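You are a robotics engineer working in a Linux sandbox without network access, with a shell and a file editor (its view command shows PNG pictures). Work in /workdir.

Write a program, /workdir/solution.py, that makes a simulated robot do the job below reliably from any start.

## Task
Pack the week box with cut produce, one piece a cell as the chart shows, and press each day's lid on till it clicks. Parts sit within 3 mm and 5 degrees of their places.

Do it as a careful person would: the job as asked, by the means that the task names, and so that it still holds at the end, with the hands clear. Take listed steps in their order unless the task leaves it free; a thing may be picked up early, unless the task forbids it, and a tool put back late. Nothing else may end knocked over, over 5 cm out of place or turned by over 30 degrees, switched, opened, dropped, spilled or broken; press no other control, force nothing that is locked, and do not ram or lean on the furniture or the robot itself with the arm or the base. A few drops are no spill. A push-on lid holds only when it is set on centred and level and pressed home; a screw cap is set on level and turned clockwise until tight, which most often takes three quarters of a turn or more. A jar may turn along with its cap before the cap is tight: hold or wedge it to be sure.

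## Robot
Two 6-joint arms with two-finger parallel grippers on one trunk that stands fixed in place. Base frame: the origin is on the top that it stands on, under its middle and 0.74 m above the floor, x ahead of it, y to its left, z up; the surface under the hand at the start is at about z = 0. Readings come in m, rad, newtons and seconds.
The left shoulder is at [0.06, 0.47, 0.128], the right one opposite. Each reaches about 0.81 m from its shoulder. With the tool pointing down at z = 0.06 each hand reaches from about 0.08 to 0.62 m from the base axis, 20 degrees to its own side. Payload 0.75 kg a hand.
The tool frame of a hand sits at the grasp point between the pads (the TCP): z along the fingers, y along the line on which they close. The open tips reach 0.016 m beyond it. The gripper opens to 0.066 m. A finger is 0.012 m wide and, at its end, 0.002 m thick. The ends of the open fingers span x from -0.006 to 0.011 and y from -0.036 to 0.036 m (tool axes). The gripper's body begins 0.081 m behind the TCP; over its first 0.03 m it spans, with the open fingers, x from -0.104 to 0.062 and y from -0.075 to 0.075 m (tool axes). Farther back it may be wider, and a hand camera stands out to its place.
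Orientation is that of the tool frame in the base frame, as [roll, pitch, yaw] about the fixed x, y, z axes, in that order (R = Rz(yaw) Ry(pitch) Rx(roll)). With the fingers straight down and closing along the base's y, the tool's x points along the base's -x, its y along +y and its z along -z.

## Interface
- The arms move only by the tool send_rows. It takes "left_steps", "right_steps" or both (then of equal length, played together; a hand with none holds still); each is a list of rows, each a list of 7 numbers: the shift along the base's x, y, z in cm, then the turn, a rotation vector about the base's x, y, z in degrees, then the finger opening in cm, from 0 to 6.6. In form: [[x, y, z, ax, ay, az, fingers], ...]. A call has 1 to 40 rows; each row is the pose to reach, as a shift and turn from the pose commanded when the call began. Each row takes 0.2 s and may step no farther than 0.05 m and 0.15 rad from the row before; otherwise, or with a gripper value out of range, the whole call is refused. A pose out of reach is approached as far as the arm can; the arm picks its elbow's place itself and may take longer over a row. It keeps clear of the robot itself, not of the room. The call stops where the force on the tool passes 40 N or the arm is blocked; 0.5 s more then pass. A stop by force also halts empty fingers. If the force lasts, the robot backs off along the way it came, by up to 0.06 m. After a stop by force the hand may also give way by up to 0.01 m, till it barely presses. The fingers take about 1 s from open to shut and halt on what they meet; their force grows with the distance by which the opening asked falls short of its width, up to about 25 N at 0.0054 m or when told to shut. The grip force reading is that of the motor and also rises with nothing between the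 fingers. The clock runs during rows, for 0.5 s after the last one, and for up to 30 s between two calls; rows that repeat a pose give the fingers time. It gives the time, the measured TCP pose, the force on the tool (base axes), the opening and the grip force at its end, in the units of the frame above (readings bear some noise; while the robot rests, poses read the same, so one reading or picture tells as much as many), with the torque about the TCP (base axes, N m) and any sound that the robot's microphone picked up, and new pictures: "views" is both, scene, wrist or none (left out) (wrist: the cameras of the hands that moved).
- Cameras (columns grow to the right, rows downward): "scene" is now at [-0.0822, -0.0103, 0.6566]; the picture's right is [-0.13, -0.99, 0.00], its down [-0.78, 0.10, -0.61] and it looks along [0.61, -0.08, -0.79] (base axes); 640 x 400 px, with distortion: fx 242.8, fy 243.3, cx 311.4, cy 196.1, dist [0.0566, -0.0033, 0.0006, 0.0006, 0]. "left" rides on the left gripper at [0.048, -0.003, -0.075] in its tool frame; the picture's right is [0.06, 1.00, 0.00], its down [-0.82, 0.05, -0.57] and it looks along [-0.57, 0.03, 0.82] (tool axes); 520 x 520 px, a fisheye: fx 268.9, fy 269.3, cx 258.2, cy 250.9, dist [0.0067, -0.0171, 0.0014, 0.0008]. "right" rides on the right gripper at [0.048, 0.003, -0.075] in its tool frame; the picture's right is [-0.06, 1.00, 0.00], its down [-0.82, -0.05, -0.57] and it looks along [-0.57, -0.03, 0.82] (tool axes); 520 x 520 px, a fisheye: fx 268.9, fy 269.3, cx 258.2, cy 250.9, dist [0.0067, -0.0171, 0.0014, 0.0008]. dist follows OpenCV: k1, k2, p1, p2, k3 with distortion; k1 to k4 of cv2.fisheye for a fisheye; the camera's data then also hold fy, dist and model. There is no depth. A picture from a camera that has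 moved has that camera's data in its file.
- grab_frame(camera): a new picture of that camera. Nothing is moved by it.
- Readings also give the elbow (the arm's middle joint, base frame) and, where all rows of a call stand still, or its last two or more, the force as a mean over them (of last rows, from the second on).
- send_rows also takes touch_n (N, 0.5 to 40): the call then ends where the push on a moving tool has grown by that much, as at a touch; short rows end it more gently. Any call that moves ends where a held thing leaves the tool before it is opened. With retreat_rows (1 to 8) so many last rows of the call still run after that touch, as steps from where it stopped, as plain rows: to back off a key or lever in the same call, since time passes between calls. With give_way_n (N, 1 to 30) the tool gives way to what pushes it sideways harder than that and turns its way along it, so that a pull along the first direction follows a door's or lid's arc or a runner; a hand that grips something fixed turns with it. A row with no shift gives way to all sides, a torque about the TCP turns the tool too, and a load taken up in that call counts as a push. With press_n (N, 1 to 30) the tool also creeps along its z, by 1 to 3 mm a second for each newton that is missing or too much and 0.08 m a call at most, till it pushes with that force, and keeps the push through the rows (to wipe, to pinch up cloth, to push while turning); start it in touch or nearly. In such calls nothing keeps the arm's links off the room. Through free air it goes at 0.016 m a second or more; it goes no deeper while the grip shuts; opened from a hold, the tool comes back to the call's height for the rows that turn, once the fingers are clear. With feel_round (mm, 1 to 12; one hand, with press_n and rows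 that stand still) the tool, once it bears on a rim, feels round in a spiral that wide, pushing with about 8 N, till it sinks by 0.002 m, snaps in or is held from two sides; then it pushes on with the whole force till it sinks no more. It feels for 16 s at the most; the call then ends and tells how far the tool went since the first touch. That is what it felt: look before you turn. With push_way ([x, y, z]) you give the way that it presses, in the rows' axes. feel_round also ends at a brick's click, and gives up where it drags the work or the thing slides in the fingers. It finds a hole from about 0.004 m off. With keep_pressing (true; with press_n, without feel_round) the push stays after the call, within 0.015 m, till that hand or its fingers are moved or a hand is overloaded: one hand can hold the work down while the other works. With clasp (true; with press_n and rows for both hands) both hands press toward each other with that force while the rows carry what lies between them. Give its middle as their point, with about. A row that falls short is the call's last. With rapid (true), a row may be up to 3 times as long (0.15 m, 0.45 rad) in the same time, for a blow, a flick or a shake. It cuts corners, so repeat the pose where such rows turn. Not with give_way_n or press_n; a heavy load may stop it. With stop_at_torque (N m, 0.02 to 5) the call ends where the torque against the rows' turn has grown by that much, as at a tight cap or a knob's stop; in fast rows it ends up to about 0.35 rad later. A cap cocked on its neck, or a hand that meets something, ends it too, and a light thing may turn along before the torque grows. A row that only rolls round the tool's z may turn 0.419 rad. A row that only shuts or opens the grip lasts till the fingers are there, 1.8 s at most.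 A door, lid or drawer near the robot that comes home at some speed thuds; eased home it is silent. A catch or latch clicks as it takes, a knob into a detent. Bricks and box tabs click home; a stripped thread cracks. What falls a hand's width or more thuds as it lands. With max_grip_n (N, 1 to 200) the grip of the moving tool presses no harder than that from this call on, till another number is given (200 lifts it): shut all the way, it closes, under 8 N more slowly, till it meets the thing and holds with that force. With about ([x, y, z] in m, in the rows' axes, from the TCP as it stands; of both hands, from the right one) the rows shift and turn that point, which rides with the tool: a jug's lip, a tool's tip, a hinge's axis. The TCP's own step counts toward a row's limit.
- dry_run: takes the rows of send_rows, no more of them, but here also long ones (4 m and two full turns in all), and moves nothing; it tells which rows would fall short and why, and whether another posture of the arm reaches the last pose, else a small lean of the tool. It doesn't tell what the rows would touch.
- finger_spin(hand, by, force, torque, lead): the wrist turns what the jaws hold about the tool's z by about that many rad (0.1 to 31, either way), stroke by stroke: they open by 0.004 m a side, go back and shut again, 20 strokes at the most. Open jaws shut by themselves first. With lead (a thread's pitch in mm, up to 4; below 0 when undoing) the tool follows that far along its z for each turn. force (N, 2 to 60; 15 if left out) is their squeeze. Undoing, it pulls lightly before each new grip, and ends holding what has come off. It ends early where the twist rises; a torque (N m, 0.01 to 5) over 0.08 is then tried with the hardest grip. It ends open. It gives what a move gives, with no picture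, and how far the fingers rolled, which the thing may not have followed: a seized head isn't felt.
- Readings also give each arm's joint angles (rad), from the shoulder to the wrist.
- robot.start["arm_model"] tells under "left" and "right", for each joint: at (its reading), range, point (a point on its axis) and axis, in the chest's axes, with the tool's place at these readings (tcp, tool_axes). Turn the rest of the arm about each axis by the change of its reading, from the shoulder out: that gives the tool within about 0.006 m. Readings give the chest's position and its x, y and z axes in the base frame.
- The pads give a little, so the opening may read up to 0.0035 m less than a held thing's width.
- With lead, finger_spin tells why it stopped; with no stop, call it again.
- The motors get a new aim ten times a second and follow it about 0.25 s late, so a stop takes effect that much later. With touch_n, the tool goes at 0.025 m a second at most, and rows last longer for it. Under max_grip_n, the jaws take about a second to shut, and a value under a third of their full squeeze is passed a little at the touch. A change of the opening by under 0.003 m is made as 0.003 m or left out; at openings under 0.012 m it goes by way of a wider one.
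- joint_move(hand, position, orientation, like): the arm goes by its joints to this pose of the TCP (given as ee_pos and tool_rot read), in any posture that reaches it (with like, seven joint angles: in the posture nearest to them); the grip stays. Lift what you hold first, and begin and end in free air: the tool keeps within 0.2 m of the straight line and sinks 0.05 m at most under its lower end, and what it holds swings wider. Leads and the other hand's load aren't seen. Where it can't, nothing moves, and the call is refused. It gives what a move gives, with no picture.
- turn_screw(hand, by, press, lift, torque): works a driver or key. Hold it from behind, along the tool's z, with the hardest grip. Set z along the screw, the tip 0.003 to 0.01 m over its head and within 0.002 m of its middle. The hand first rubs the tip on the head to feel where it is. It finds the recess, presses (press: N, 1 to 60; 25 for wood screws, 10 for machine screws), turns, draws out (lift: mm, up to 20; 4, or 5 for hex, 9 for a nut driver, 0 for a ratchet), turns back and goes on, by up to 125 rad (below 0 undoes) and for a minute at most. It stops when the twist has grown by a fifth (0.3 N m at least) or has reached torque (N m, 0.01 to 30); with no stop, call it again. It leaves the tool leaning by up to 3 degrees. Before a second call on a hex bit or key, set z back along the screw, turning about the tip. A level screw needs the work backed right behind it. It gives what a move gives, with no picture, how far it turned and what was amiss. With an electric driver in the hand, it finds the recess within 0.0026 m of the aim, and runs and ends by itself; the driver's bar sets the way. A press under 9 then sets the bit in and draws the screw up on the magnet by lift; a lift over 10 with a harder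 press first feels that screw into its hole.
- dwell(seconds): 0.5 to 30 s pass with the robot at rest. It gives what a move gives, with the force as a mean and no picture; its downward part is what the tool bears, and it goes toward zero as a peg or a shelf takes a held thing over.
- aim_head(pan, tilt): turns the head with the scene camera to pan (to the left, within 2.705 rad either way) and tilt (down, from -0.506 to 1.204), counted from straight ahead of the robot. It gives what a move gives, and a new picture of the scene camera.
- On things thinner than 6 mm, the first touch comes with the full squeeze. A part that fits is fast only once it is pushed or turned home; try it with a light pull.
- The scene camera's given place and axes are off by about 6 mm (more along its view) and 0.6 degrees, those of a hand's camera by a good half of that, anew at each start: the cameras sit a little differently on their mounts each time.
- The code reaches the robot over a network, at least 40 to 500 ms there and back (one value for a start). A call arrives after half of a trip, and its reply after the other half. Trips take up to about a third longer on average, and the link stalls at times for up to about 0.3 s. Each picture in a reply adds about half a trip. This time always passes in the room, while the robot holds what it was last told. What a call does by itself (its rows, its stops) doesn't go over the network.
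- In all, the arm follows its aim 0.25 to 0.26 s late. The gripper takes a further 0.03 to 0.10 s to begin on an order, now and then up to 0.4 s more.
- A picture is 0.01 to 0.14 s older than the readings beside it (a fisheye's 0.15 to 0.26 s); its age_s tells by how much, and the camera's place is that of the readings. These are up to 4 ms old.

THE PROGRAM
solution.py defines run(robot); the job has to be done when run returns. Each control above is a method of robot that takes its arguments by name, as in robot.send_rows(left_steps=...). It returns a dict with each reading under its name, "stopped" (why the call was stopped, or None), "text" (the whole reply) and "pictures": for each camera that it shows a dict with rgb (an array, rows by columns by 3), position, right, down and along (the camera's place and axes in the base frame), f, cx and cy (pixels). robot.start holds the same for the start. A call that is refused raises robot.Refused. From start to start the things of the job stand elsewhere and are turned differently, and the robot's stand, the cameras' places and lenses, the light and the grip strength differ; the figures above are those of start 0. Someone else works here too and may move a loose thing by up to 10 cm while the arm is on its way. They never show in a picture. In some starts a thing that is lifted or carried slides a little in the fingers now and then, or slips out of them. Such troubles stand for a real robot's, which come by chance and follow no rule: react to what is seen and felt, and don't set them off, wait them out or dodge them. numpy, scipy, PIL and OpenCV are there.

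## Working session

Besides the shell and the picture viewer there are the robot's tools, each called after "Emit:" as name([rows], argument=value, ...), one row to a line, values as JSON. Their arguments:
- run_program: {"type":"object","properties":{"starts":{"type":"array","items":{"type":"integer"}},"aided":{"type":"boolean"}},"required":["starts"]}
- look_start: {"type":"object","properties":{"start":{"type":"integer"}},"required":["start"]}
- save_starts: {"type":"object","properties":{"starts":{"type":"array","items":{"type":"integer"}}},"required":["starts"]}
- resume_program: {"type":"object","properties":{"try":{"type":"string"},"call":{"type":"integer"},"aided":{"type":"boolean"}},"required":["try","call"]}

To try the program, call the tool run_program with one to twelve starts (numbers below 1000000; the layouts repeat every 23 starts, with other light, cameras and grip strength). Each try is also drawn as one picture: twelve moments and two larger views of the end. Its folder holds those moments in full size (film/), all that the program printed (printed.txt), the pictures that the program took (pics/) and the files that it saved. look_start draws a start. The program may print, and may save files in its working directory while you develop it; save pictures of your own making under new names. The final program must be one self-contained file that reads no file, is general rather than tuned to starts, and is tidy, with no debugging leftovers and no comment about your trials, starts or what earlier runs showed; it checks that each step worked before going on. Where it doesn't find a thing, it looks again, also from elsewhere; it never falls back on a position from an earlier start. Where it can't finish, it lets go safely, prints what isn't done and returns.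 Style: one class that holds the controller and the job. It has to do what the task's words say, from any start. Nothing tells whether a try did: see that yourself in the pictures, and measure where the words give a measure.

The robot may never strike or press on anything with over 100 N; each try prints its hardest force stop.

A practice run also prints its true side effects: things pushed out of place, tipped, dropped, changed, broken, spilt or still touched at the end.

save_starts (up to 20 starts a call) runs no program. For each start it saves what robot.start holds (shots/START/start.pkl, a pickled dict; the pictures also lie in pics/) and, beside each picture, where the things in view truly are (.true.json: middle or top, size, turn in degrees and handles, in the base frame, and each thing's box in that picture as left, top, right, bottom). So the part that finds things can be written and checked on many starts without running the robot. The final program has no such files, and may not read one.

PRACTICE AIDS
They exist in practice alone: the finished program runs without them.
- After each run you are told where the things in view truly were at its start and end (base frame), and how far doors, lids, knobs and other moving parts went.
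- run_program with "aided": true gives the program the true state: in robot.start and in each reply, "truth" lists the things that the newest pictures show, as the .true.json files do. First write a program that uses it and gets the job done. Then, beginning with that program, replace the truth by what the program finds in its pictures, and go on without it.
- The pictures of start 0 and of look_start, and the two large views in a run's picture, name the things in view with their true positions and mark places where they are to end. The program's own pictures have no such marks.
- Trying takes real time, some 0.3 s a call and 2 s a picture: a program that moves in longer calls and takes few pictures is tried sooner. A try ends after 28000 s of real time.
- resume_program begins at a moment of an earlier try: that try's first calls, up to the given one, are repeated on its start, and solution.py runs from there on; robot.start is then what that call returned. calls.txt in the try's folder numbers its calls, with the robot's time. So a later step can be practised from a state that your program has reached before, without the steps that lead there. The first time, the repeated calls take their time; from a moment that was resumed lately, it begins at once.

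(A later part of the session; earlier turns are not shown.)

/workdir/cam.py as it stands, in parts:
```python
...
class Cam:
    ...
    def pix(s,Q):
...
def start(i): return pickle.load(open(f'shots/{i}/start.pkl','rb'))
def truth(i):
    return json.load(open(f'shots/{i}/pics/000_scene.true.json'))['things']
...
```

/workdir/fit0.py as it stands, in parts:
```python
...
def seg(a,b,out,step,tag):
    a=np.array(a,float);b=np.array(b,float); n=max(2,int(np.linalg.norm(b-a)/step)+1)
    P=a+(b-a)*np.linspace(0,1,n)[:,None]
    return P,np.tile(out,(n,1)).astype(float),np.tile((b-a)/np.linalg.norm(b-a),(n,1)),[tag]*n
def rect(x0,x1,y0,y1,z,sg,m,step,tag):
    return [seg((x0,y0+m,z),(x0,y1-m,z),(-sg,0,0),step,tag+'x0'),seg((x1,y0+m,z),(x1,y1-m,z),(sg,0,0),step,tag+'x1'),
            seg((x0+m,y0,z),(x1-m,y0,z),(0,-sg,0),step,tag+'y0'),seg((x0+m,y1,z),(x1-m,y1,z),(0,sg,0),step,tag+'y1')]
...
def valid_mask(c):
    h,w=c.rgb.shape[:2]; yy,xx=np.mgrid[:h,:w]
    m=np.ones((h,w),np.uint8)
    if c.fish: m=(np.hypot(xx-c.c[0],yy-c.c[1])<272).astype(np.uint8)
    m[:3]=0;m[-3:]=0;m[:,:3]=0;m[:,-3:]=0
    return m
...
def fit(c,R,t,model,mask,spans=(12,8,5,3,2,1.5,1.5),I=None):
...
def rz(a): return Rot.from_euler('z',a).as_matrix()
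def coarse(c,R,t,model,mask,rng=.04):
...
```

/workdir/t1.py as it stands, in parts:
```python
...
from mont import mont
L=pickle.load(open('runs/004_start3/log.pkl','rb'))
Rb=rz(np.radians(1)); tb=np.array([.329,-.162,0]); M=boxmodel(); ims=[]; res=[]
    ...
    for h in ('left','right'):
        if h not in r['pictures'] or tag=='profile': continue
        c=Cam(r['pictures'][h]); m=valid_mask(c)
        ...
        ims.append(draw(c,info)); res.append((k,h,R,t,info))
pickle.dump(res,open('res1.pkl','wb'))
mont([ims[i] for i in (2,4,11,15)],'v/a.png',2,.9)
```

View /workdir/v/a.png

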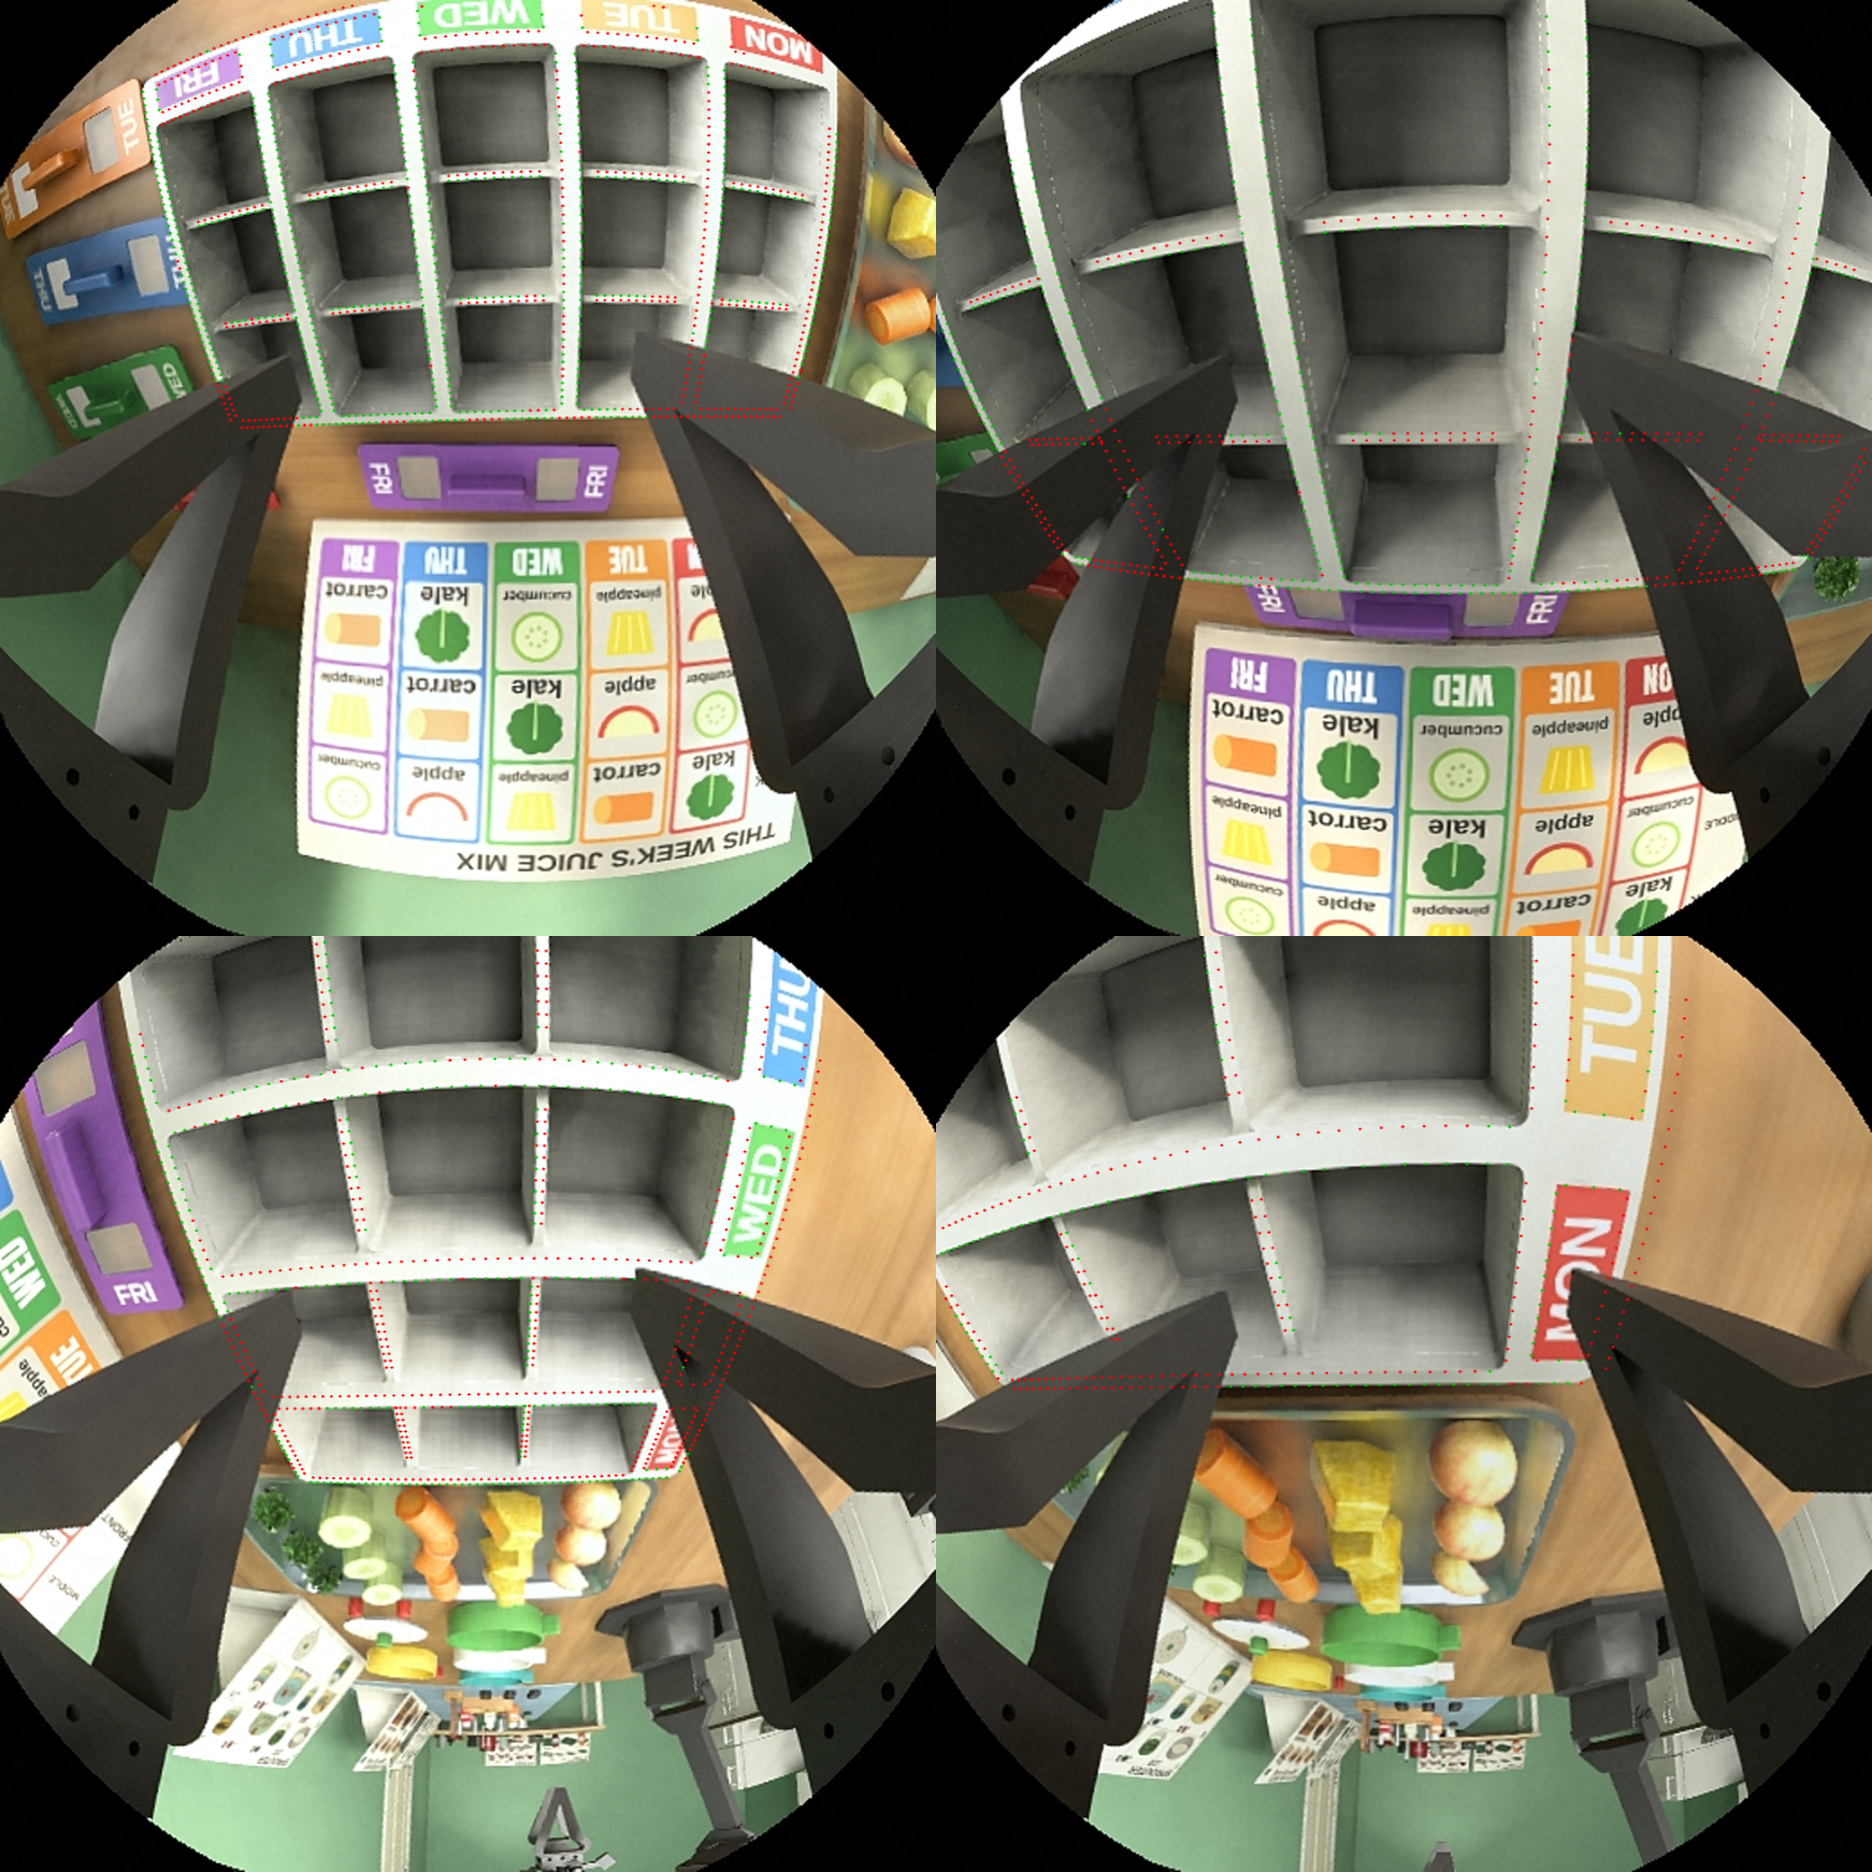

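```bash
cd /workdir; cat > t2.py <<'E'
from fit0 import *
import fit0
G=dict(x0=-.0775,x1=.101,w=.029,p=.066,dz=.052,dt=.0015,dx=.030,lx0=-.1035,lx1=-.0845,lw=.025,ox0=-.106,oy=.166,b=0.)
def segn(a,b,out,n):
    a=np.array(a,float);b=np.array(b,float); P=a+(b-a)*np.linspace(0,1,n)[:,None]
    return P,np.tile(out,(n,1)).astype(float),np.tile((b-a)/np.linalg.norm(b-a),(n,1)),[0]*n
def rectn(x0,x1,y0,y1,z,sg,m,nx,ny):
    return [segn((x0,y0+m,z),(x0,y1-m,z),(-sg,0,0),ny),segn((x1,y0+m,z),(x1,y1-m,z),(sg,0,0),ny),segn((x0+m,y0,z),(x1-m,y0,z),(0,-sg,0),nx),segn((x0+m,y1,z),(x1-m,y1,z),(0,sg,0),nx)]
def model(G):
    S=rectn(G['ox0'],.106,-G['oy'],G['oy'],.06,1,.006,50,80)
    for d in range(5):
        y=(2-d)*G['p']
        S+=rectn(G['x0'],G['x1'],y-G['w'],y+G['w'],.06,-1,.005,42,12)
        S+=rectn(G['lx0'],G['lx1'],y-G['lw'],y+G['lw'],.06,-1,.002,4,12)
        for j,sx in enumerate((-1,1)):
            x=(G['x0']+G['x1'])/2+sx*G['dx']
            for e in (-1,1): S.append(segn((x+e*G['dt'],y-.02,G['dz']),(x+e*G['dt'],y+.02,G['dz']),(e,0,0),10))
    return [np.concatenate([s[i] for s in S]) for i in range(4)]
views=[]
L=pickle.load(open('runs/004_start3/log.pkl','rb'))
res=pickle.load(open('res1.pkl','rb'))
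for k,h,R,t,info in res:
    if info['score']>.45 and k not in (37,45,46): views.append([Cam(L[k][1]['pictures'][h]),R,t])
for i in range(40):
    c=Cam(start(i)['pictures']['right']); b=truth(i)[0]; Rb=rz(np.radians(b['yaw']+90)); tb=np.array(b['centre'][:2]+[0])
    m=valid_mask(c); M=model(G); R,t=coarse(c,c.R.T@Rb,c.R.T@(tb-c.pos),M,m); R,t,info=fit(c,R,t,M,m)
    if info['score']>.5: views.append([c,R,t])
print(len(views))
keys=[k for k in G if k not in('p',)]
for it in range(7):
    H=np.zeros((len(keys),)*2); g=np.zeros(len(keys)); M=model(G); sc=[]
    dP={k:(model({**G,k:G[k]+1e-5})[0]-M[0]) for k in keys}
    for v in views:
        c,R,t=v; R,t,info=fit(c,R,t,M,valid_mask(c),spans=(4,3,2,2) if it<3 else (2,1.5)); v[1:]=R,t; sc.append(info['score'])
        Q=info['Q']; A=np.stack([((c.pix(Q+dP[k]@R.T)-c.pix(Q))*info['n']).sum(1)/1e-5 for k in keys],1); A[:,keys.index('b')]=1000
        r=info['r']-G['b']*1000; w=info['w']*(1+(info['r']/(.6 if it<3 else .45))**2)**2/(1+(r/(2 if it<3 else .6))**2)**2; J=info['J']
        K=np.linalg.solve(J.T@(J*w[:,None]),J.T@(np.c_[A,r]*w[:,None])); B=np.c_[A,r]-J@K
        H+=B[:,:-1].T@(B[:,:-1]*w[:,None]); g+=B[:,:-1].T@(B[:,-1]*w)
    d=np.linalg.solve(H,g)
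    for k,x in zip(keys,d): G[k]+=x
    print(np.mean(sc).round(3),{k:round(float(v)*1000,2) for k,v in G.items()})
E
time python3 t2.py
```

```text
72
0.722 {'x0': -78.74, 'x1': 101.33, 'w': 29.11, 'p': 66.0, 'dz': 52.77, 'dt': 1.57, 'dx': 30.45, 'lx0': -102.99, 'lx1': -85.33, 'lw': 25.17, 'ox0': -105.5, 'oy': 165.79, 'b': 0.44}
0.764 {'x0': -78.82, 'x1': 101.35, 'w': 29.12, 'p': 66.0, 'dz': 52.83, 'dt': 1.58, 'dx': 30.49, 'lx0': -102.97, 'lx1': -85.37, 'lw': 25.18, 'ox0': -105.46, 'oy': 165.77, 'b': 0.46}
0.761 {'x0': -78.83, 'x1': 101.36, 'w': 29.12, 'p': 66.0, 'dz': 52.84, 'dt': 1.58, 'dx': 30.49, 'lx0': -102.98, 'lx1': -85.38, 'lw': 25.19, 'ox0': -105.45, 'oy': 165.77, 'b': 0.46}
0.746 {'x0': -78.78, 'x1': 101.37, 'w': 29.12, 'p': 66.0, 'dz': 52.86, 'dt': 1.58, 'dx': 30.47, 'lx0': -102.91, 'lx1': -85.35, 'lw': 25.17, 'ox0': -105.41, 'oy': 165.74, 'b': 0.43}
0.745 {'x0': -78.77, 'x1': 101.35, 'w': 29.12, 'p': 66.0, 'dz': 52.88, 'dt': 1.58, 'dx': 30.47, 'lx0': -102.9, 'lx1': -85.37, 'lw': 25.16, 'ox0': -105.42, 'oy': 165.74, 'b': 0.41}
0.747 {'x0': -78.78, 'x1': 101.34, 'w': 29.12, 'p': 66.0, 'dz': 52.88, 'dt': 1.58, 'dx': 30.47, 'lx0': -102.9, 'lx1': -85.39, 'lw': 25.15, 'ox0': -105.43, 'oy': 165.75, 'b': 0.41}
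0.749 {'x0': -78.78, 'x1': 101.34, 'w': 29.11, 'p': 66.0, 'dz': 52.88, 'dt': 1.59, 'dx': 30.47, 'lx0': -102.9, 'lx1': -85.39, 'lw': 25.15, 'ox0': -105.44, 'oy': 165.75, 'b': 0.4}
real	0m31.210s
user	0m28.823s
sys	0m2.506s
```

```bash
cd /workdir; cat > kin.py <<'E'
from fit0 import *
def boxmodel2(step=.004):
    S=rect(-.1167,.0947,-.1658,.1658,.06,1,.006,step,'o')
    for d in range(5):
        y=(2-d)*.066
        S+=rect(-.09,.09,y-.0291,y+.0291,.06,-1,.005,step,f'c{d}')
        S+=rect(-.1142,-.0967,y-.0251,y+.0251,.06,-1,.002,step,f'l{d}')
        for j,sx in enumerate((-1,1)):
            for e in (-1,1): S.append(seg((sx*.0305+e*.00155,y-.02,.053),(sx*.0305+e*.00155,y+.02,.053),(e,0,0),step,f'd{d}{j}{e}'))
    return [np.concatenate([s[i] for s in S]) for i in range(4)]
def T(R,t):
    M=np.eye(4); M[:3,:3]=R; M[:3,3]=t; return M
def X6(x): return T(Rot.from_rotvec(x[:3]).as_matrix(),x[3:6])
def about(a,p,q):
    R=Rot.from_rotvec(a*q).as_matrix(); return T(R,p-R@p)
J=[0,1,3,4,5,6]
def axes(am,q):
    M=np.eye(4); A=[];P=[]
    for j in J:
        a=np.array(am['axis'][j]);a/=np.linalg.norm(a);p=np.array(am['point'][j])+[0,0,.128]
        A.append(M[:3,:3]@a);P.append(M[:3,:3]@p+M[:3,3]); M=M@about(a,p,q[j]-am['at'][j])
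    return np.array(A),np.array(P),M[:3,:3]@(np.array(am['tcp'])+[0,0,.128])+M[:3,3]
def torques(A,P,tcp,Rt):
    com=[P[1],(P[1]+P[2])/2,(P[2]+P[3])/2,(P[3]+P[4])/2,(P[4]+P[5])/2,tcp+Rt@[-.01,0,-.115]]; m=[0,.8,.4,.45,.12,.75]
    return np.array([sum(np.cross(com[k]-P[j],[0,0,-9.8*m[k]])@A[j] for k in range(j,6)) for j in range(6)])
def corr(A,P,d):
    M=np.eye(4)
    for a,p,x in zip(A,P,d): M=M@about(a,p,x)
    return M
def tool(r,h): return T(Rot.from_euler('xyz',r[h+'_tool_rot']).as_matrix(),r[h+'_ee_pos'])
def err(A,B):
    return np.r_[Rot.from_matrix(A[:3,:3]@B[:3,:3].T).as_rotvec(),A[:3,3]-B[:3,3]]
E
cat > t3.py <<'E'
from kin import *
from scipy.optimize import least_squares
np.set_printoptions(linewidth=200,suppress=True,precision=2)
L=pickle.load(open('runs/004_start3/log.pkl','rb')); M=boxmodel2()
B0=T(rz(np.radians(1)),[.329+.0113,-.162+.0002,0])
for h,init in (('right',[-4,-2.7,.3,12,0,-11]),('left',[1.8,-2.3,1.6,1,-3,-4])):
    am=L[0][1]['arm_model'][h]; obs=[]
    TC=np.linalg.inv(tool(L[0][1],h))@T(Cam(L[0][1]['pictures'][h]).R,L[0][1]['pictures'][h]['position'])
    for k,(tag,r) in enumerate(L):
        if h not in r['pictures'] or tag=='profile': continue
        c=Cam(r['pictures'][h]); Tt=tool(r,h); Tg=Tt.copy(); Tg[:3,:3]=Rot.from_rotvec(np.radians(init[:3])).as_matrix()@Tt[:3,:3]; Tg[:3,3]+=np.array(init[3:])/1000
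        O=np.linalg.inv(Tg@TC)@B0; m=valid_mask(c)*(cv2.erode(c.rgb.max(2),np.ones((1,1)))>0)
        R,t=coarse(c,O[:3,:3],O[:3,3],M,m,.012); R,t,info=fit(c,R,t,M,m)
        A,P,tcp=axes(am,r[h+'_joint angles'])
        if info['score']>.5: obs.append((k,tag,A,P,Tt,torques(A,P,tcp,Tt[:3,:3]),T(R,t),info['score'],tcp))
    def f(x,mode):
        out=[]
        B=B0@X6([0,0,x[12],x[13],x[14],0])
        for k,tag,A,P,Tt,tau,O,sc,tcp in obs:
            d=x[:6]+x[15:21]*tau*(mode>0)+x[21:27]*np.tanh(tau/.03)*(mode>1)
            e=err(B@np.linalg.inv(O)@np.linalg.inv(TC@X6(x[6:12])),corr(A,P,d)@Tt); out.append(np.r_[np.degrees(e[:3])/.1,e[3:]/.0005])
        return np.r_[np.ravel(out),x[:6]/.05,x[6:9]/.006,x[9:12]/.003,x[12]/.01,x[13:15]/.0007,x[15:21]/.02,x[21:27]/.02]
    for mode in (0,1,2):
        s=least_squares(f,np.zeros(27),args=(mode,),loss='soft_l1'); x=s.x; e=s.fun[:6*len(obs)].reshape(-1,6)*[.1,.1,.1,.5,.5,.5]
        print(h,mode,'dq',np.degrees(x[:6]),'cam',np.degrees(x[6:9]),x[9:12]*1000,'box',np.degrees(x[12]).round(2),x[13:15]*1000,'\n  k',np.degrees(x[15:21]),'bl',np.degrees(x[21:27]),'rms',np.sqrt((e**2).mean(0)))
    for o,ee in zip(obs,e): print(o[0],o[1].ljust(24),'%.2f'%o[7],ee,o[5],(o[8]-o[4][:3,3])*1000)
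E
time python3 t3.py
```

```text
right 0 dq [ 1.59  0.58 -0.11 -5.01  1.    2.12] cam [-0.26  0.09  0.1 ] [-0.05  0.19  9.96] box -0.2 [-3.56 -4.29] 
  k [0. 0. 0. 0. 0. 0.] bl [0. 0. 0. 0. 0. 0.] rms [0.07 0.15 0.09 0.41 0.61 0.36]
right 1 dq [ 1.64  0.24 -1.   -5.03  0.91  2.17] cam [-0.23  0.1   0.11] [-0.06  0.31  9.75] box -0.2 [-4.26 -4.56] 
  k [-0.    0.03  0.28 -0.31 -0.28  0.04] bl [0. 0. 0. 0. 0. 0.] rms [0.08 0.13 0.09 0.41 0.55 0.32]
right 2 dq [ 1.64  0.21 -0.87 -5.02  0.91  2.18] cam [-0.23  0.1   0.11] [-0.06  0.29  9.75] box -0.2 [-4.28 -4.54] 
  k [-0.    0.03  0.27 -0.13 -0.32  0.01] bl [ 0.    0.03 -0.13 -0.02  0.01  0.41] rms [0.08 0.13 0.09 0.4  0.55 0.32]
0 start                    0.83 [ 0.02  0.09  0.09 -0.    0.28 -0.24] [ 0.    6.11  4.09  0.05  0.04 -0.  ] [ 0.21 -0.16  0.01]
4 R 0 0 0.22 0 0           0.82 [0.02 0.03 0.05 0.21 0.36 0.18] [ 0.    6.36  4.1   0.05  0.04 -0.  ] [0.23 0.02 0.17]
5 R 0 0 0.15 0 0           0.73 [-0.06  0.08 -0.09  0.38 -0.07  0.23] [0.   6.38 4.03 0.05 0.05 0.  ] [0.1  0.02 0.18]
6 R 0 0 0.1 0 0            0.57 [-0.04 -0.01 -0.1   0.56 -0.66 -0.09] [ 0.    6.5   3.84  0.05  0.05 -0.  ] [ 0.28 -0.18 -0.18]
7 R 0 0 0.15 0 0           0.66 [-0.06  0.05 -0.06  0.39 -0.1  -0.35] [ 0.    6.5   3.96  0.05  0.03 -0.  ] [ 0.14  0.47 -0.06]
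8 R 0 -0.1 0.15 0 0        0.71 [-0.02 -0.11  0.04  0.41  0.45  0.06] [0.   5.02 3.99 0.04 0.07 0.  ] [ 0.39 -0.32  0.01]
9 R 0 0.1 0.15 0 0         0.76 [-0.    0.04 -0.05  0.23 -0.36  0.24] [0.   7.92 4.09 0.06 0.05 0.  ] [-0.46  0.19  0.12]
10 R -0.06 0.1 0.15 30 0    0.74 [-0.02  0.14 -0.03  0.43 -0.38 -0.56] [ 0.    7.54  4.06  0.03  0.05 -0.  ] [ 0.16 -0.09  0.08]
11 R 0 0 0.15 60 0          0.70 [-0.03 -0.12 -0.01 -0.44 -0.12  0.1 ] [ 0.    6.47  4.05 -0.03  0.07  0.  ] [-0.49 -0.01 -0.2 ]
12 R 0 0 0.15 90 0          0.65 [ 0.03 -0.01 -0.   -0.24 -0.32 -0.11] [ 0.    6.42  4.01 -0.06  0.05  0.  ] [0.08 0.22 0.05]
13 R 0 0 0.15 90 15         0.62 [-0.03  0.02  0.01  0.26 -0.02 -0.04] [ 0.    5.78  4.08 -0.17  0.16  0.  ] [ 0.04  0.01 -0.2 ]
14 R 0 0 0.15 90 -15        0.73 [ 0.04  0.01 -0.1  -0.63 -0.55 -0.16] [ 0.    7.    3.93  0.06 -0.07 -0.  ] [ 0.16 -0.13  0.62]
15 R 0 -0.12 0.11 90 0      0.61 [-0.2   0.04 -0.08  0.02 -0.    0.03] [ 0.    5.    3.74 -0.05  0.04  0.  ] [ 0.12 -0.02  0.01]
16 R 0.06 0.12 0.11 90 15   0.56 [ 0.08 -0.09 -0.03  0.5  -0.15  0.97] [ 0.    8.29  4.17 -0.16  0.18 -0.  ] [ 0.61 -0.15  0.47]
17 R -0.06 0.12 0.11 90 15  0.56 [-0.13  0.04 -0.16  0.57 -0.54 -0.24] [ 0.    7.21  4.05 -0.11  0.2   0.  ] [-0.27  0.22  0.09]
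18 R 0 0.0 0.11 90 15       0.54 [ 0.02 -0.06 -0.02  0.31 -0.09 -0.15] [ 0.    5.88  3.95 -0.17  0.16  0.  ] [-0.29  0.44  0.1 ]
19 R 0 0 0.25 90 15         0.80 [ 0.16  0.09  0.3  -0.34  0.25 -0.12] [ 0.    5.74  4.21 -0.19  0.16  0.  ] [-0.11 -0.18 -0.14]
20 R 0 0 0.25 45 0          0.80 [-0.13  0.07  0.07 -0.9   0.87  0.03] [ 0.    6.36  4.09  0.02  0.07 -0.  ] [ 0.22 -0.48 -0.13]
21 R 0 0 0.25 0 -15         0.81 [-0.1  -0.05  0.01 -0.51  0.71 -0.  ] [ 0.    7.05  3.92 -0.06 -0.08 -0.  ] [-0.45  0.03  0.46]
22 R 0 0 0.25 0 15          0.87 [-0.08  0.19  0.   -0.04  0.2  -0.49] [ 0.    5.88  4.18  0.2   0.13 -0.  ] [ 0.19 -0.44 -0.54]
23 R 0.05 0 0.15 -45 0      0.84 [-0.02 -0.13  0.01 -0.06 -0.21  0.62] [ 0.    6.96  4.    0.09 -0.   -0.  ] [ 0.18 -0.14 -0.31]
24 R 0 0 0.15 -90 0         0.79 [-0.17 -0.12 -0.02  0.13 -0.19 -0.49] [ 0.    6.45  3.89  0.06 -0.07  0.  ] [ 0.02 -0.31 -0.08]
25 R 0 0 0.2 -30 0          0.77 [ 0.   -0.09  0.05 -0.42 -0.18  0.13] [ 0.    6.37  4.05  0.05  0.   -0.  ] [ 0.23 -0.12  0.18]
26 grip 4                   0.72 [ 0.02 -0.08  0.05 -0.67  0.17  0.08] [ 0.    6.36  4.05  0.05  0.   -0.  ] [-0.07 -0.23  0.3 ]
27 grip 2                   0.69 [ 0.07 -0.04  0.01 -0.39 -0.06 -0.07] [ 0.    6.36  4.05  0.05  0.   -0.  ] [ 0.03 -0.2  -0.08]
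28 grip 0                   0.61 [ 0.06 -0.02  0.03 -0.38 -0.1   0.12] [ 0.    6.36  4.06  0.05  0.01 -0.  ] [0.02 0.16 0.  ]
29 grip 6.6                 0.79 [ 0.01 -0.09  0.02 -0.23 -0.04  0.13] [ 0.    6.36  4.05  0.05  0.01 -0.  ] [-0.25  0.25  0.2 ]
30 lids                     0.58 [ 0.03 -0.46  0.08  0.08  1.7   0.33] [ 0.    3.13  4.11 -0.    0.07  0.  ] [-0.17  0.25  0.11]
32 lids                     0.61 [-0.04 -0.31 -0.07  0.49  0.75  0.47] [ 0.    4.1   3.74 -0.07  0.    0.  ] [-0.07  0.2   0.01]
34 lids                     0.59 [-0.05 -0.01  0.2   0.19  1.48 -0.3 ] [ 0.    2.65  4.1  -0.01  0.05 -0.  ] [-0.05 -0.08 -0.12]
left 0 dq [ 1.22  0.82  0.1  -3.36 -0.9   2.31] cam [0.18 0.19 0.11] [-1.2   3.07 -4.01] box -0.98 [0.05 0.03] 
  k [0. 0. 0. 0. 0. 0.] bl [0. 0. 0. 0. 0. 0.] rms [0.05 0.11 0.21 1.38 0.63 1.07]
left 1 dq [ 1.23  0.22  1.15 -3.35 -0.93  2.34] cam [0.19 0.2  0.11] [-1.11  3.18 -3.58] box -0.96 [-0.05  0.28] 
  k [ 0.    0.06 -0.22  0.08  0.06  0.03] bl [0. 0. 0. 0. 0. 0.] rms [0.07 0.09 0.21 1.34 0.62 1.  ]
left 2 dq [ 1.25  0.17  0.97 -3.34 -1.29  2.36] cam [0.28 0.24 0.13] [-1.04  2.84 -3.5 ] box -0.93 [-0.04  0.26] 
  k [ 0.    0.07 -0.22  0.5  -0.38  0.02] bl [ 0.    0.03  0.15 -0.11  0.43  1.11] rms [0.07 0.1  0.19 1.31 0.67 1.  ]
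0 start                    0.81 [-0.02 -0.1  -0.3  -0.26  0.47 -2.63] [ 0.    6.97  3.91  0.06  0.03 -0.  ] [-0.13 -0.3   0.12]
35 L 0.33 0.17 0.22 0 0     0.88 [ 0.05 -0.01  0.03  0.21 -1.39 -0.71] [ 0.    6.21  4.1   0.06  0.05 -0.  ] [-0.28  0.06 -0.14]
37 L 0.33 0.17 0.22 -90 0   0.66 [ 0.07 -0.13  0.02 -1.83 -0.77  0.4 ] [ 0.    6.31  4.1  -0.06  0.05  0.  ] [-0.02 -0.22  0.5 ]
38 L 0.33 0.17 0.12 -90 0   0.63 [0.02 0.06 0.34 0.48 0.2  0.32] [ 0.    6.34  3.94 -0.05  0.06 -0.  ] [-0.17 -0.33  0.29]
39 L 0.33 0.05 0.15 -90 10  0.58 [ 0.02 -0.01  0.05 -0.1   0.41 -0.04] [ 0.    7.73  4.16 -0.11  0.15  0.  ] [0.17 0.11 0.05]
40 L 0.33 -0.02 0.12 -90 15 0.60 [-0.11 -0.01 -0.11  0.38  0.59  0.19] [ 0.    8.78  4.24 -0.13  0.21  0.  ] [ 0.06 -0.04 -0.09]
41 L 0.27 -0.02 0.12 -60 15 0.57 [-0.1   0.21 -0.29  1.53  0.37 -1.31] [ 0.    8.22  4.21  0.04  0.24 -0.  ] [ 0.05 -0.21  0.23]
42 L 0.25 0.1 0.08 -90 0    0.55 [ 0.05  0.01  0.14  1.55  0.42 -1.14] [ 0.    6.68  3.82 -0.04  0.07  0.  ] [-0.22  0.19  0.27]
43 L 0.35 0.17 0.08 -90 0   0.58 [-0.05  0.07  0.28  1.45  0.16  0.71] [ 0.    6.58  3.77 -0.05  0.05  0.  ] [ 0.42 -0.15 -0.38]
45 L 0.33 0.17 0.25 -90 0   0.65 [-0.02 -0.1  -0.06 -1.6  -0.58  0.22] [ 0.    6.44  4.07 -0.05  0.04  0.  ] [ 0.22 -0.22 -0.03]
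46 grip 4                   0.63 [ 0.12 -0.01 -0.06 -1.4  -0.65  0.8 ] [ 0.    6.44  4.07 -0.05  0.04  0.  ] [ 0.16 -0.   -0.33]
49 grip 6.6                 0.68 [ 0.06 -0.18 -0.04 -2.34 -0.96 -0.05] [ 0.    6.42  4.07 -0.05  0.04  0.  ] [-0.03  0.21 -0.31]
real	0m25.422s
user	0m25.256s
sys	0m0.368s
```

```bash
cd /workdir; cat >> kin.py <<'E'
def fk(am,q6):
    M=np.eye(4); A=[];P=[]
    for j,q in zip(J,q6):
        a=np.array(am['axis'][j]);a/=np.linalg.norm(a);p=np.array(am['point'][j])+[0,0,.128]
        A.append(M[:3,:3]@a);P.append(M[:3,:3]@p+M[:3,3]); M=M@about(a,p,q-am['at'][j])
    u,_,vt=np.linalg.svd(np.array(am['tool_axes']).T)
    return M@T(u@vt,np.array(am['tcp'])+[0,0,.128]),np.array(A),np.array(P)
def ik(am,Tg,q):
    q=np.array(q,float)
    for _ in range(30):
        M,A,P=fk(am,q); Jm=np.r_[A.T,np.cross(A,M[:3,3]-P).T]
        q+=np.linalg.solve(Jm.T@Jm+1e-7*np.eye(6),Jm.T@err(Tg,M))
    return q
E
cat > t4.py <<'E'
from kin import *
np.set_printoptions(linewidth=220,suppress=True,precision=2)
L=pickle.load(open('runs/004_start3/log.pkl','rb'))
for h in ('right','left'):
    am=L[0][1]['arm_model'][h]; C=tool(L[0][1],h); qp=np.array(L[0][1][h+'_joint angles'])[J]; qcp=qp
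    print(err(fk(am,qp)[0],C)*1000)
    for k,(tag,r) in enumerate(L):
        if 'cmd' not in r or r['cmd'][0]!=h or 'taken' in r: continue
        _,dp,rv=r['cmd']; C=T(Rot.from_rotvec(rv).as_matrix()@C[:3,:3],C[:3,3]+dp)
        q=np.array(r[h+'_joint angles'])[J]; qc=ik(am,C,q)
        M,A,P=fk(am,q); Jm=np.r_[A.T,np.cross(A,M[:3,3]-P).T]
        tau=Jm.T@np.r_[r[h+'_wrist_torque'],r[h+'_contact_force']]
        print(k,'move',np.degrees(qc-qcp).round(0),'lag',np.degrees(qc-q),'tau',tau,'g',torques(A,P,M[:3,3],M[:3,:3])[1:3]); qp=q; qcp=qc
E
python3 t4.py
```

```text
[ 0.79 -0.61  0.84  0.21 -0.16  0.01]
2 move [-31. -47.  39.  -0.   7. -30.] lag [ 0.58 -0.22  1.8  -0.28 -0.76  0.43] tau [-0.07 -0.23 -1.49 -0.09 -0.86  0.06] g [1.03 4.05]
4 move [ 29.  50. -39.   0. -10.  29.] lag [ 0.32  0.28 -0.04 -0.13  0.11  0.42] tau [0.09 0.74 2.53 0.13 1.32 0.01] g [6.36 4.09]
5 move [  0.   1.  10.  -0. -12.   0.] lag [ 0.16  0.74 -0.   -0.28 -0.13 -0.02] tau [ 0.25 -1.02 -1.01  0.24  0.    0.03] g [6.38 4.03]
6 move [-0.  3.  6. -0. -9. -0.] lag [-0.09  0.93 -0.25 -0.18 -0.06 -0.39] tau [ 0.38 -1.36 -1.14  0.28  0.03  0.06] g [6.5  3.84]
7 move [-0. -3. -6.  0.  9. -0.] lag [-0.39 -0.6  -0.96 -0.02  0.64 -0.63] tau [-0.19  1.63  0.88 -0.03 -0.41 -0.  ] g [6.5  3.96]
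8 move [-11. -14.  15.   0.  -3. -12.] lag [-0.24 -0.21 -0.28 -0.06  0.2  -0.46] tau [ 0.13  0.17 -2.4   0.04 -1.56  0.01] g [5.02 3.99]
9 move [ 19.  29. -39.  -0.  11.  19.] lag [-0.3   0.95 -1.71  0.1   1.11 -0.2 ] tau [ 0.21  1.05  3.12  0.17  1.97 -0.01] g [7.92 4.09]
10 move [  6.  -5.   9.   0.  -3. -24.] lag [ 0.35 -0.72 -0.51 -0.43  0.29  0.28] tau [-0.18  0.27 -2.98 -0.14 -2.36  0.05] g [7.54 4.06]
11 move [-14. -11.  15.   0.  -5. -44.] lag [ 0.42 -1.11  0.73 -0.66 -0.92  0.52] tau [ 0.23  0.06 -2.76  0.03 -1.85 -0.03] g [6.47 4.05]
12 move [  0.  -0.   1.  -0.  -1. -30.] lag [ 0.58 -1.29  0.92 -0.93 -1.51  0.33] tau [ 0.14  0.05 -2.76  0.18 -1.89  0.04] g [6.42 4.01]
13 move [ -5.  -7.  10.  11. -14.  -9.] lag [ 0.5  -1.2   0.63 -0.86 -1.4   1.02] tau [-0.18  0.42 -2.42  0.05 -1.64 -0.02] g [5.78 4.08]
14 move [ 10.  15. -21. -21.  29.  14.] lag [ 0.55  0.15  0.12 -1.41 -0.81  0.6 ] tau [-0.31  0.48  2.5   0.19  1.4   0.01] g [6.99 3.93]
15 move [-18. -19.  34.   9. -26. -18.] lag [ 0.56 -1.54  1.42 -1.05 -1.59  0.88] tau [-0.37 -0.22 -2.43 -0.27 -1.29 -0.  ] g [5.   3.74]
16 move [ 14.  31. -44.  10.   1.  10.] lag [ 0.94 -0.05 -0.27 -1.15 -1.1   1.34] tau [-0.07  0.78  3.05 -0.38  1.98 -0.06] g [8.29 4.17]
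17 move [ 13. -12.  19.  -2.  -9.  12.] lag [ 0.74 -1.27  0.28 -1.25 -1.14  1.52] tau [-0.33 -0.01 -2.9   0.11 -1.89  0.01] g [7.21 4.05]
18 move [-18. -12.  16.   6.  -2. -20.] lag [ 0.56 -1.17  1.37 -0.71 -1.98  0.51] tau [-0.3   0.85 -1.92 -0.01 -1.8  -0.02] g [5.88 3.95]
19 move [ -0.  -4. -21.  -2.  25.   5.] lag [ 0.93 -1.5   1.02 -1.49 -1.79  1.05] tau [-0.18  1.65  0.94 -0.14 -0.36  0.02] g [5.74 4.21]
20 move [  6.   9. -13. -13.  16.  51.] lag [ 0.56  0.06  0.01 -1.11 -0.36  0.63] tau [-0.32  0.83  2.95 -0.06  1.68 -0.03] g [6.37 4.09]
21 move [ -6.   9. -10.  12.  13.  42.] lag [-0.04  0.25 -0.16  0.04  0.23  0.  ] tau [ 0.19  0.77  2.66 -0.26  1.57  0.01] g [7.05 3.92]
22 move [ 10. -15.  21. -22. -25.   8.] lag [ 0.34 -0.67  0.1  -0.35  0.06  0.69] tau [ 0.6   0.05 -2.8   0.09 -2.   -0.  ] g [5.88 4.18]
23 move [-10.  13.  -1.  12.  -4.  35.] lag [-0.32  0.37 -0.5   0.74 -0.36 -0.38] tau [ 0.22  0.68  2.61  0.04  1.81 -0.03] g [6.96 4.  ]
24 move [ 4. -6.  9.  1. -4. 49.] lag [-0.24 -1.45  1.1   1.09 -1.59 -0.39] tau [ 0.14 -0.19 -2.99 -0.04 -1.93 -0.03] g [6.45 3.89]
25 move [ -1.  -1.  -9.   2.  11. -61.] lag [-0.16 -0.63 -0.39  0.63 -0.09 -0.58] tau [ 0.08  1.4   1.42 -0.08  0.08  0.02] g [6.37 4.05]
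26 move [ 0.  0. -0.  0.  0.  0.] lag [-0.16 -0.52 -0.39  0.63 -0.09 -0.3 ] tau [-0.38  0.52 -0.71 -0.11 -0.68  0.  ] g [6.36 4.05]
27 move [ 0. -0.  0.  0.  0.  0.] lag [-0.16 -0.52 -0.33  0.35 -0.09 -0.3 ] tau [-0.31  1.28  1.3  -0.11  0.11  0.  ] g [6.36 4.05]
28 move [ 0. -0.  0.  0. -0.  0.] lag [-0.16 -0.46 -0.22  0.52 -0.09 -0.3 ] tau [-0.27  0.87  0.25 -0.   -0.33 -0.  ] g [6.36 4.05]
29 move [ 0. -0.  0. -0.  0.  0.] lag [-0.28 -0.46 -0.1   0.63 -0.32 -0.3 ] tau [ 0.14  0.69 -0.29  0.17 -0.49  0.  ] g [6.36 4.05]
30 move [-32. -30.  33.  -1.  -3. -63.] lag [-0.2  -0.11  0.83 -0.62 -0.63 -0.11] tau [-0.02 -0.1  -2.23  0.02 -1.6   0.01] g [3.13 4.11]
31 move [ -6.  12.   6.  -2. -18.  -6.] lag [ 0.38  0.61  0.31 -0.91 -0.79  0.72] tau [ 0.18 -0.59 -0.96  0.25 -0.03  0.05] g [4.12 3.83]
32 move [  0.  -0.   0.   0.  -1. -90.] lag [ 0.71 -0.15  0.74 -1.03 -2.05  0.87] tau [-0.12  0.17  0.83 -0.12  0.41 -0.01] g [4.1  3.74]
33 move [  1.   5.   5.  -1. -10.   1.] lag [ 1.14 -0.08  1.23 -1.52 -2.15  1.61] tau [-0.19 -0.87 -0.88  0.01  0.15  0.04] g [4.32 3.45]
34 move [ 23. -21. -15.  -0.  39.  67.] lag [ 1.21 -0.35 -0.06 -0.84 -0.32  1.01] tau [-0.16  0.82  1.41 -0.21 -0.1   0.01] g [2.65 4.1 ]
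51 move [ 25.  45. -34.   1. -13. -20.] lag [ 0.62 -0.08  0.11 -1.09 -1.    0.52] tau [-0.02  0.84  2.52 -0.11  1.52  0.01] g [7.39 4.07]
53 move [ 0.  2. -3. -0.  3. 90.] lag [ 0.07  0.47 -0.95  0.01  0.42 -0.02] tau [-0.32 -0.02  0.38 -0.01  0.45  0.06] g [7.46 4.04]
[-0.51 -1.11 -0.45 -0.13 -0.3   0.12]
1 move [-28. -43.  55.   0. -13. -28.] lag [ 0.63 -0.17  1.1  -0.27 -0.69  0.7 ] tau [-0.03 -0.2  -2.12  0.01 -1.3   0.06] g [2.57 4.1 ]
35 move [ 16.  34. -30.  -0.  -4.  16.] lag [ 0.11  1.   -1.09 -0.09  0.27  0.32] tau [-0.06  1.1   3.06  0.03  1.5  -0.03] g [6.21 4.1 ]
36 move [ -0.   0.  -1.   0.   1. -45.] lag [ 0.45  0.36 -0.24 -1.09 -0.6   0.38] tau [-0.14  0.98  2.66 -0.09  1.38  0.02] g [6.33 4.12]
37 move [ -0.  -1.   1.  -0.  -1. -45.] lag [ 0.4  -0.56  1.09 -1.05 -1.76  0.27] tau [-0.22 -0.37 -0.79 -0.06 -0.24  0.03] g [6.31 4.1 ]
38 move [  0.   2.  16.  -1. -19.   1.] lag [ 0.71 -0.02  1.22 -1.32 -1.92  1.21] tau [ 0.08 -1.19 -1.24  0.13 -0.13  0.  ] g [6.34 3.94]
39 move [  7.  12. -22.   6.   3.   6.] lag [ 0.87  0.04 -0.22 -1.14 -1.25  1.14] tau [-0.06  0.99  3.41 -0.22  2.15  0.01] g [7.73 4.16]
40 move [  4.  11. -13.   2.  -3.   3.] lag [ 0.54 -0.32  0.1  -1.16 -1.39  0.77] tau [ 0.57  1.98  4.11 -0.13  2.74 -0.05] g [8.78 4.24]
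41 move [  9.  -7.  12. -11.  -6.  42.] lag [ 0.42 -0.96 -0.38 -1.33  0.2   1.14] tau [-0.02 -0.06 -3.04 -0.01 -2.36  0.01] g [8.22 4.21]
42 move [ -5. -12.  24.   4.   2. -37.] lag [ 0.65 -0.97  0.54 -1.4  -0.96  0.87] tau [-0.06 -0.01 -2.99  0.01 -2.21 -0.  ] g [6.68 3.82]
43 move [-16.   1.   1.  -1.  -1. -17.] lag [ 0.57  0.15 -0.45 -1.38 -1.44  0.97] tau [-0.24  0.99  2.8  -0.02  1.65  0.03] g [6.58 3.77]
44 move [-10.  19. -29.   0.  10. -10.] lag [ 0.65 -0.12  0.1  -1.08 -1.6   0.69] tau [0.24 1.06 3.45 0.15 2.31 0.02] g [8.5  4.01]
45 move [ 12. -25.   5.  -0.  20.  12.] lag [ 0.6  -1.56  1.19 -1.25 -2.15  0.49] tau [-0.3   1.76  1.04 -0.18 -0.33  0.02] g [6.44 4.07]
46 move [ 0.  0.  0. -0. -0. -0.] lag [ 0.6  -1.56  1.36 -1.08 -2.38  0.37] tau [-0.17  1.6   1.25 -0.03 -0.07 -0.05] g [6.44 4.07]
47 move [ 0.  0. -0.  0.  0.  0.] lag [ 0.6  -1.45  1.36 -0.96 -2.38  0.37] tau [ 0.33  0.75 -0.62  0.22 -0.82 -0.  ] g [6.43 4.07]
48 move [ 0. -0.  0. -0.  0. -0.] lag [ 0.6  -1.33  1.48 -1.19 -2.38  0.37] tau [ 0.14  0.58 -0.58  0.05 -0.82  0.  ] g [6.42 4.07]
49 move [ 0. -0.  0.  0. -0.  0.] lag [ 0.6  -1.33  1.48 -1.08 -2.38  0.37] tau [-0.42  1.1   0.89 -0.24 -0.1   0.03] g [6.42 4.07]
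50 move [ -5. -15.  37.  38. -47. -23.] lag [ 0.74 -1.25  1.12 -0.69 -2.47  0.58] tau [-0.93 -0.12 -2.78  0.27 -1.58 -0.08] g [5.03 4.24]
```

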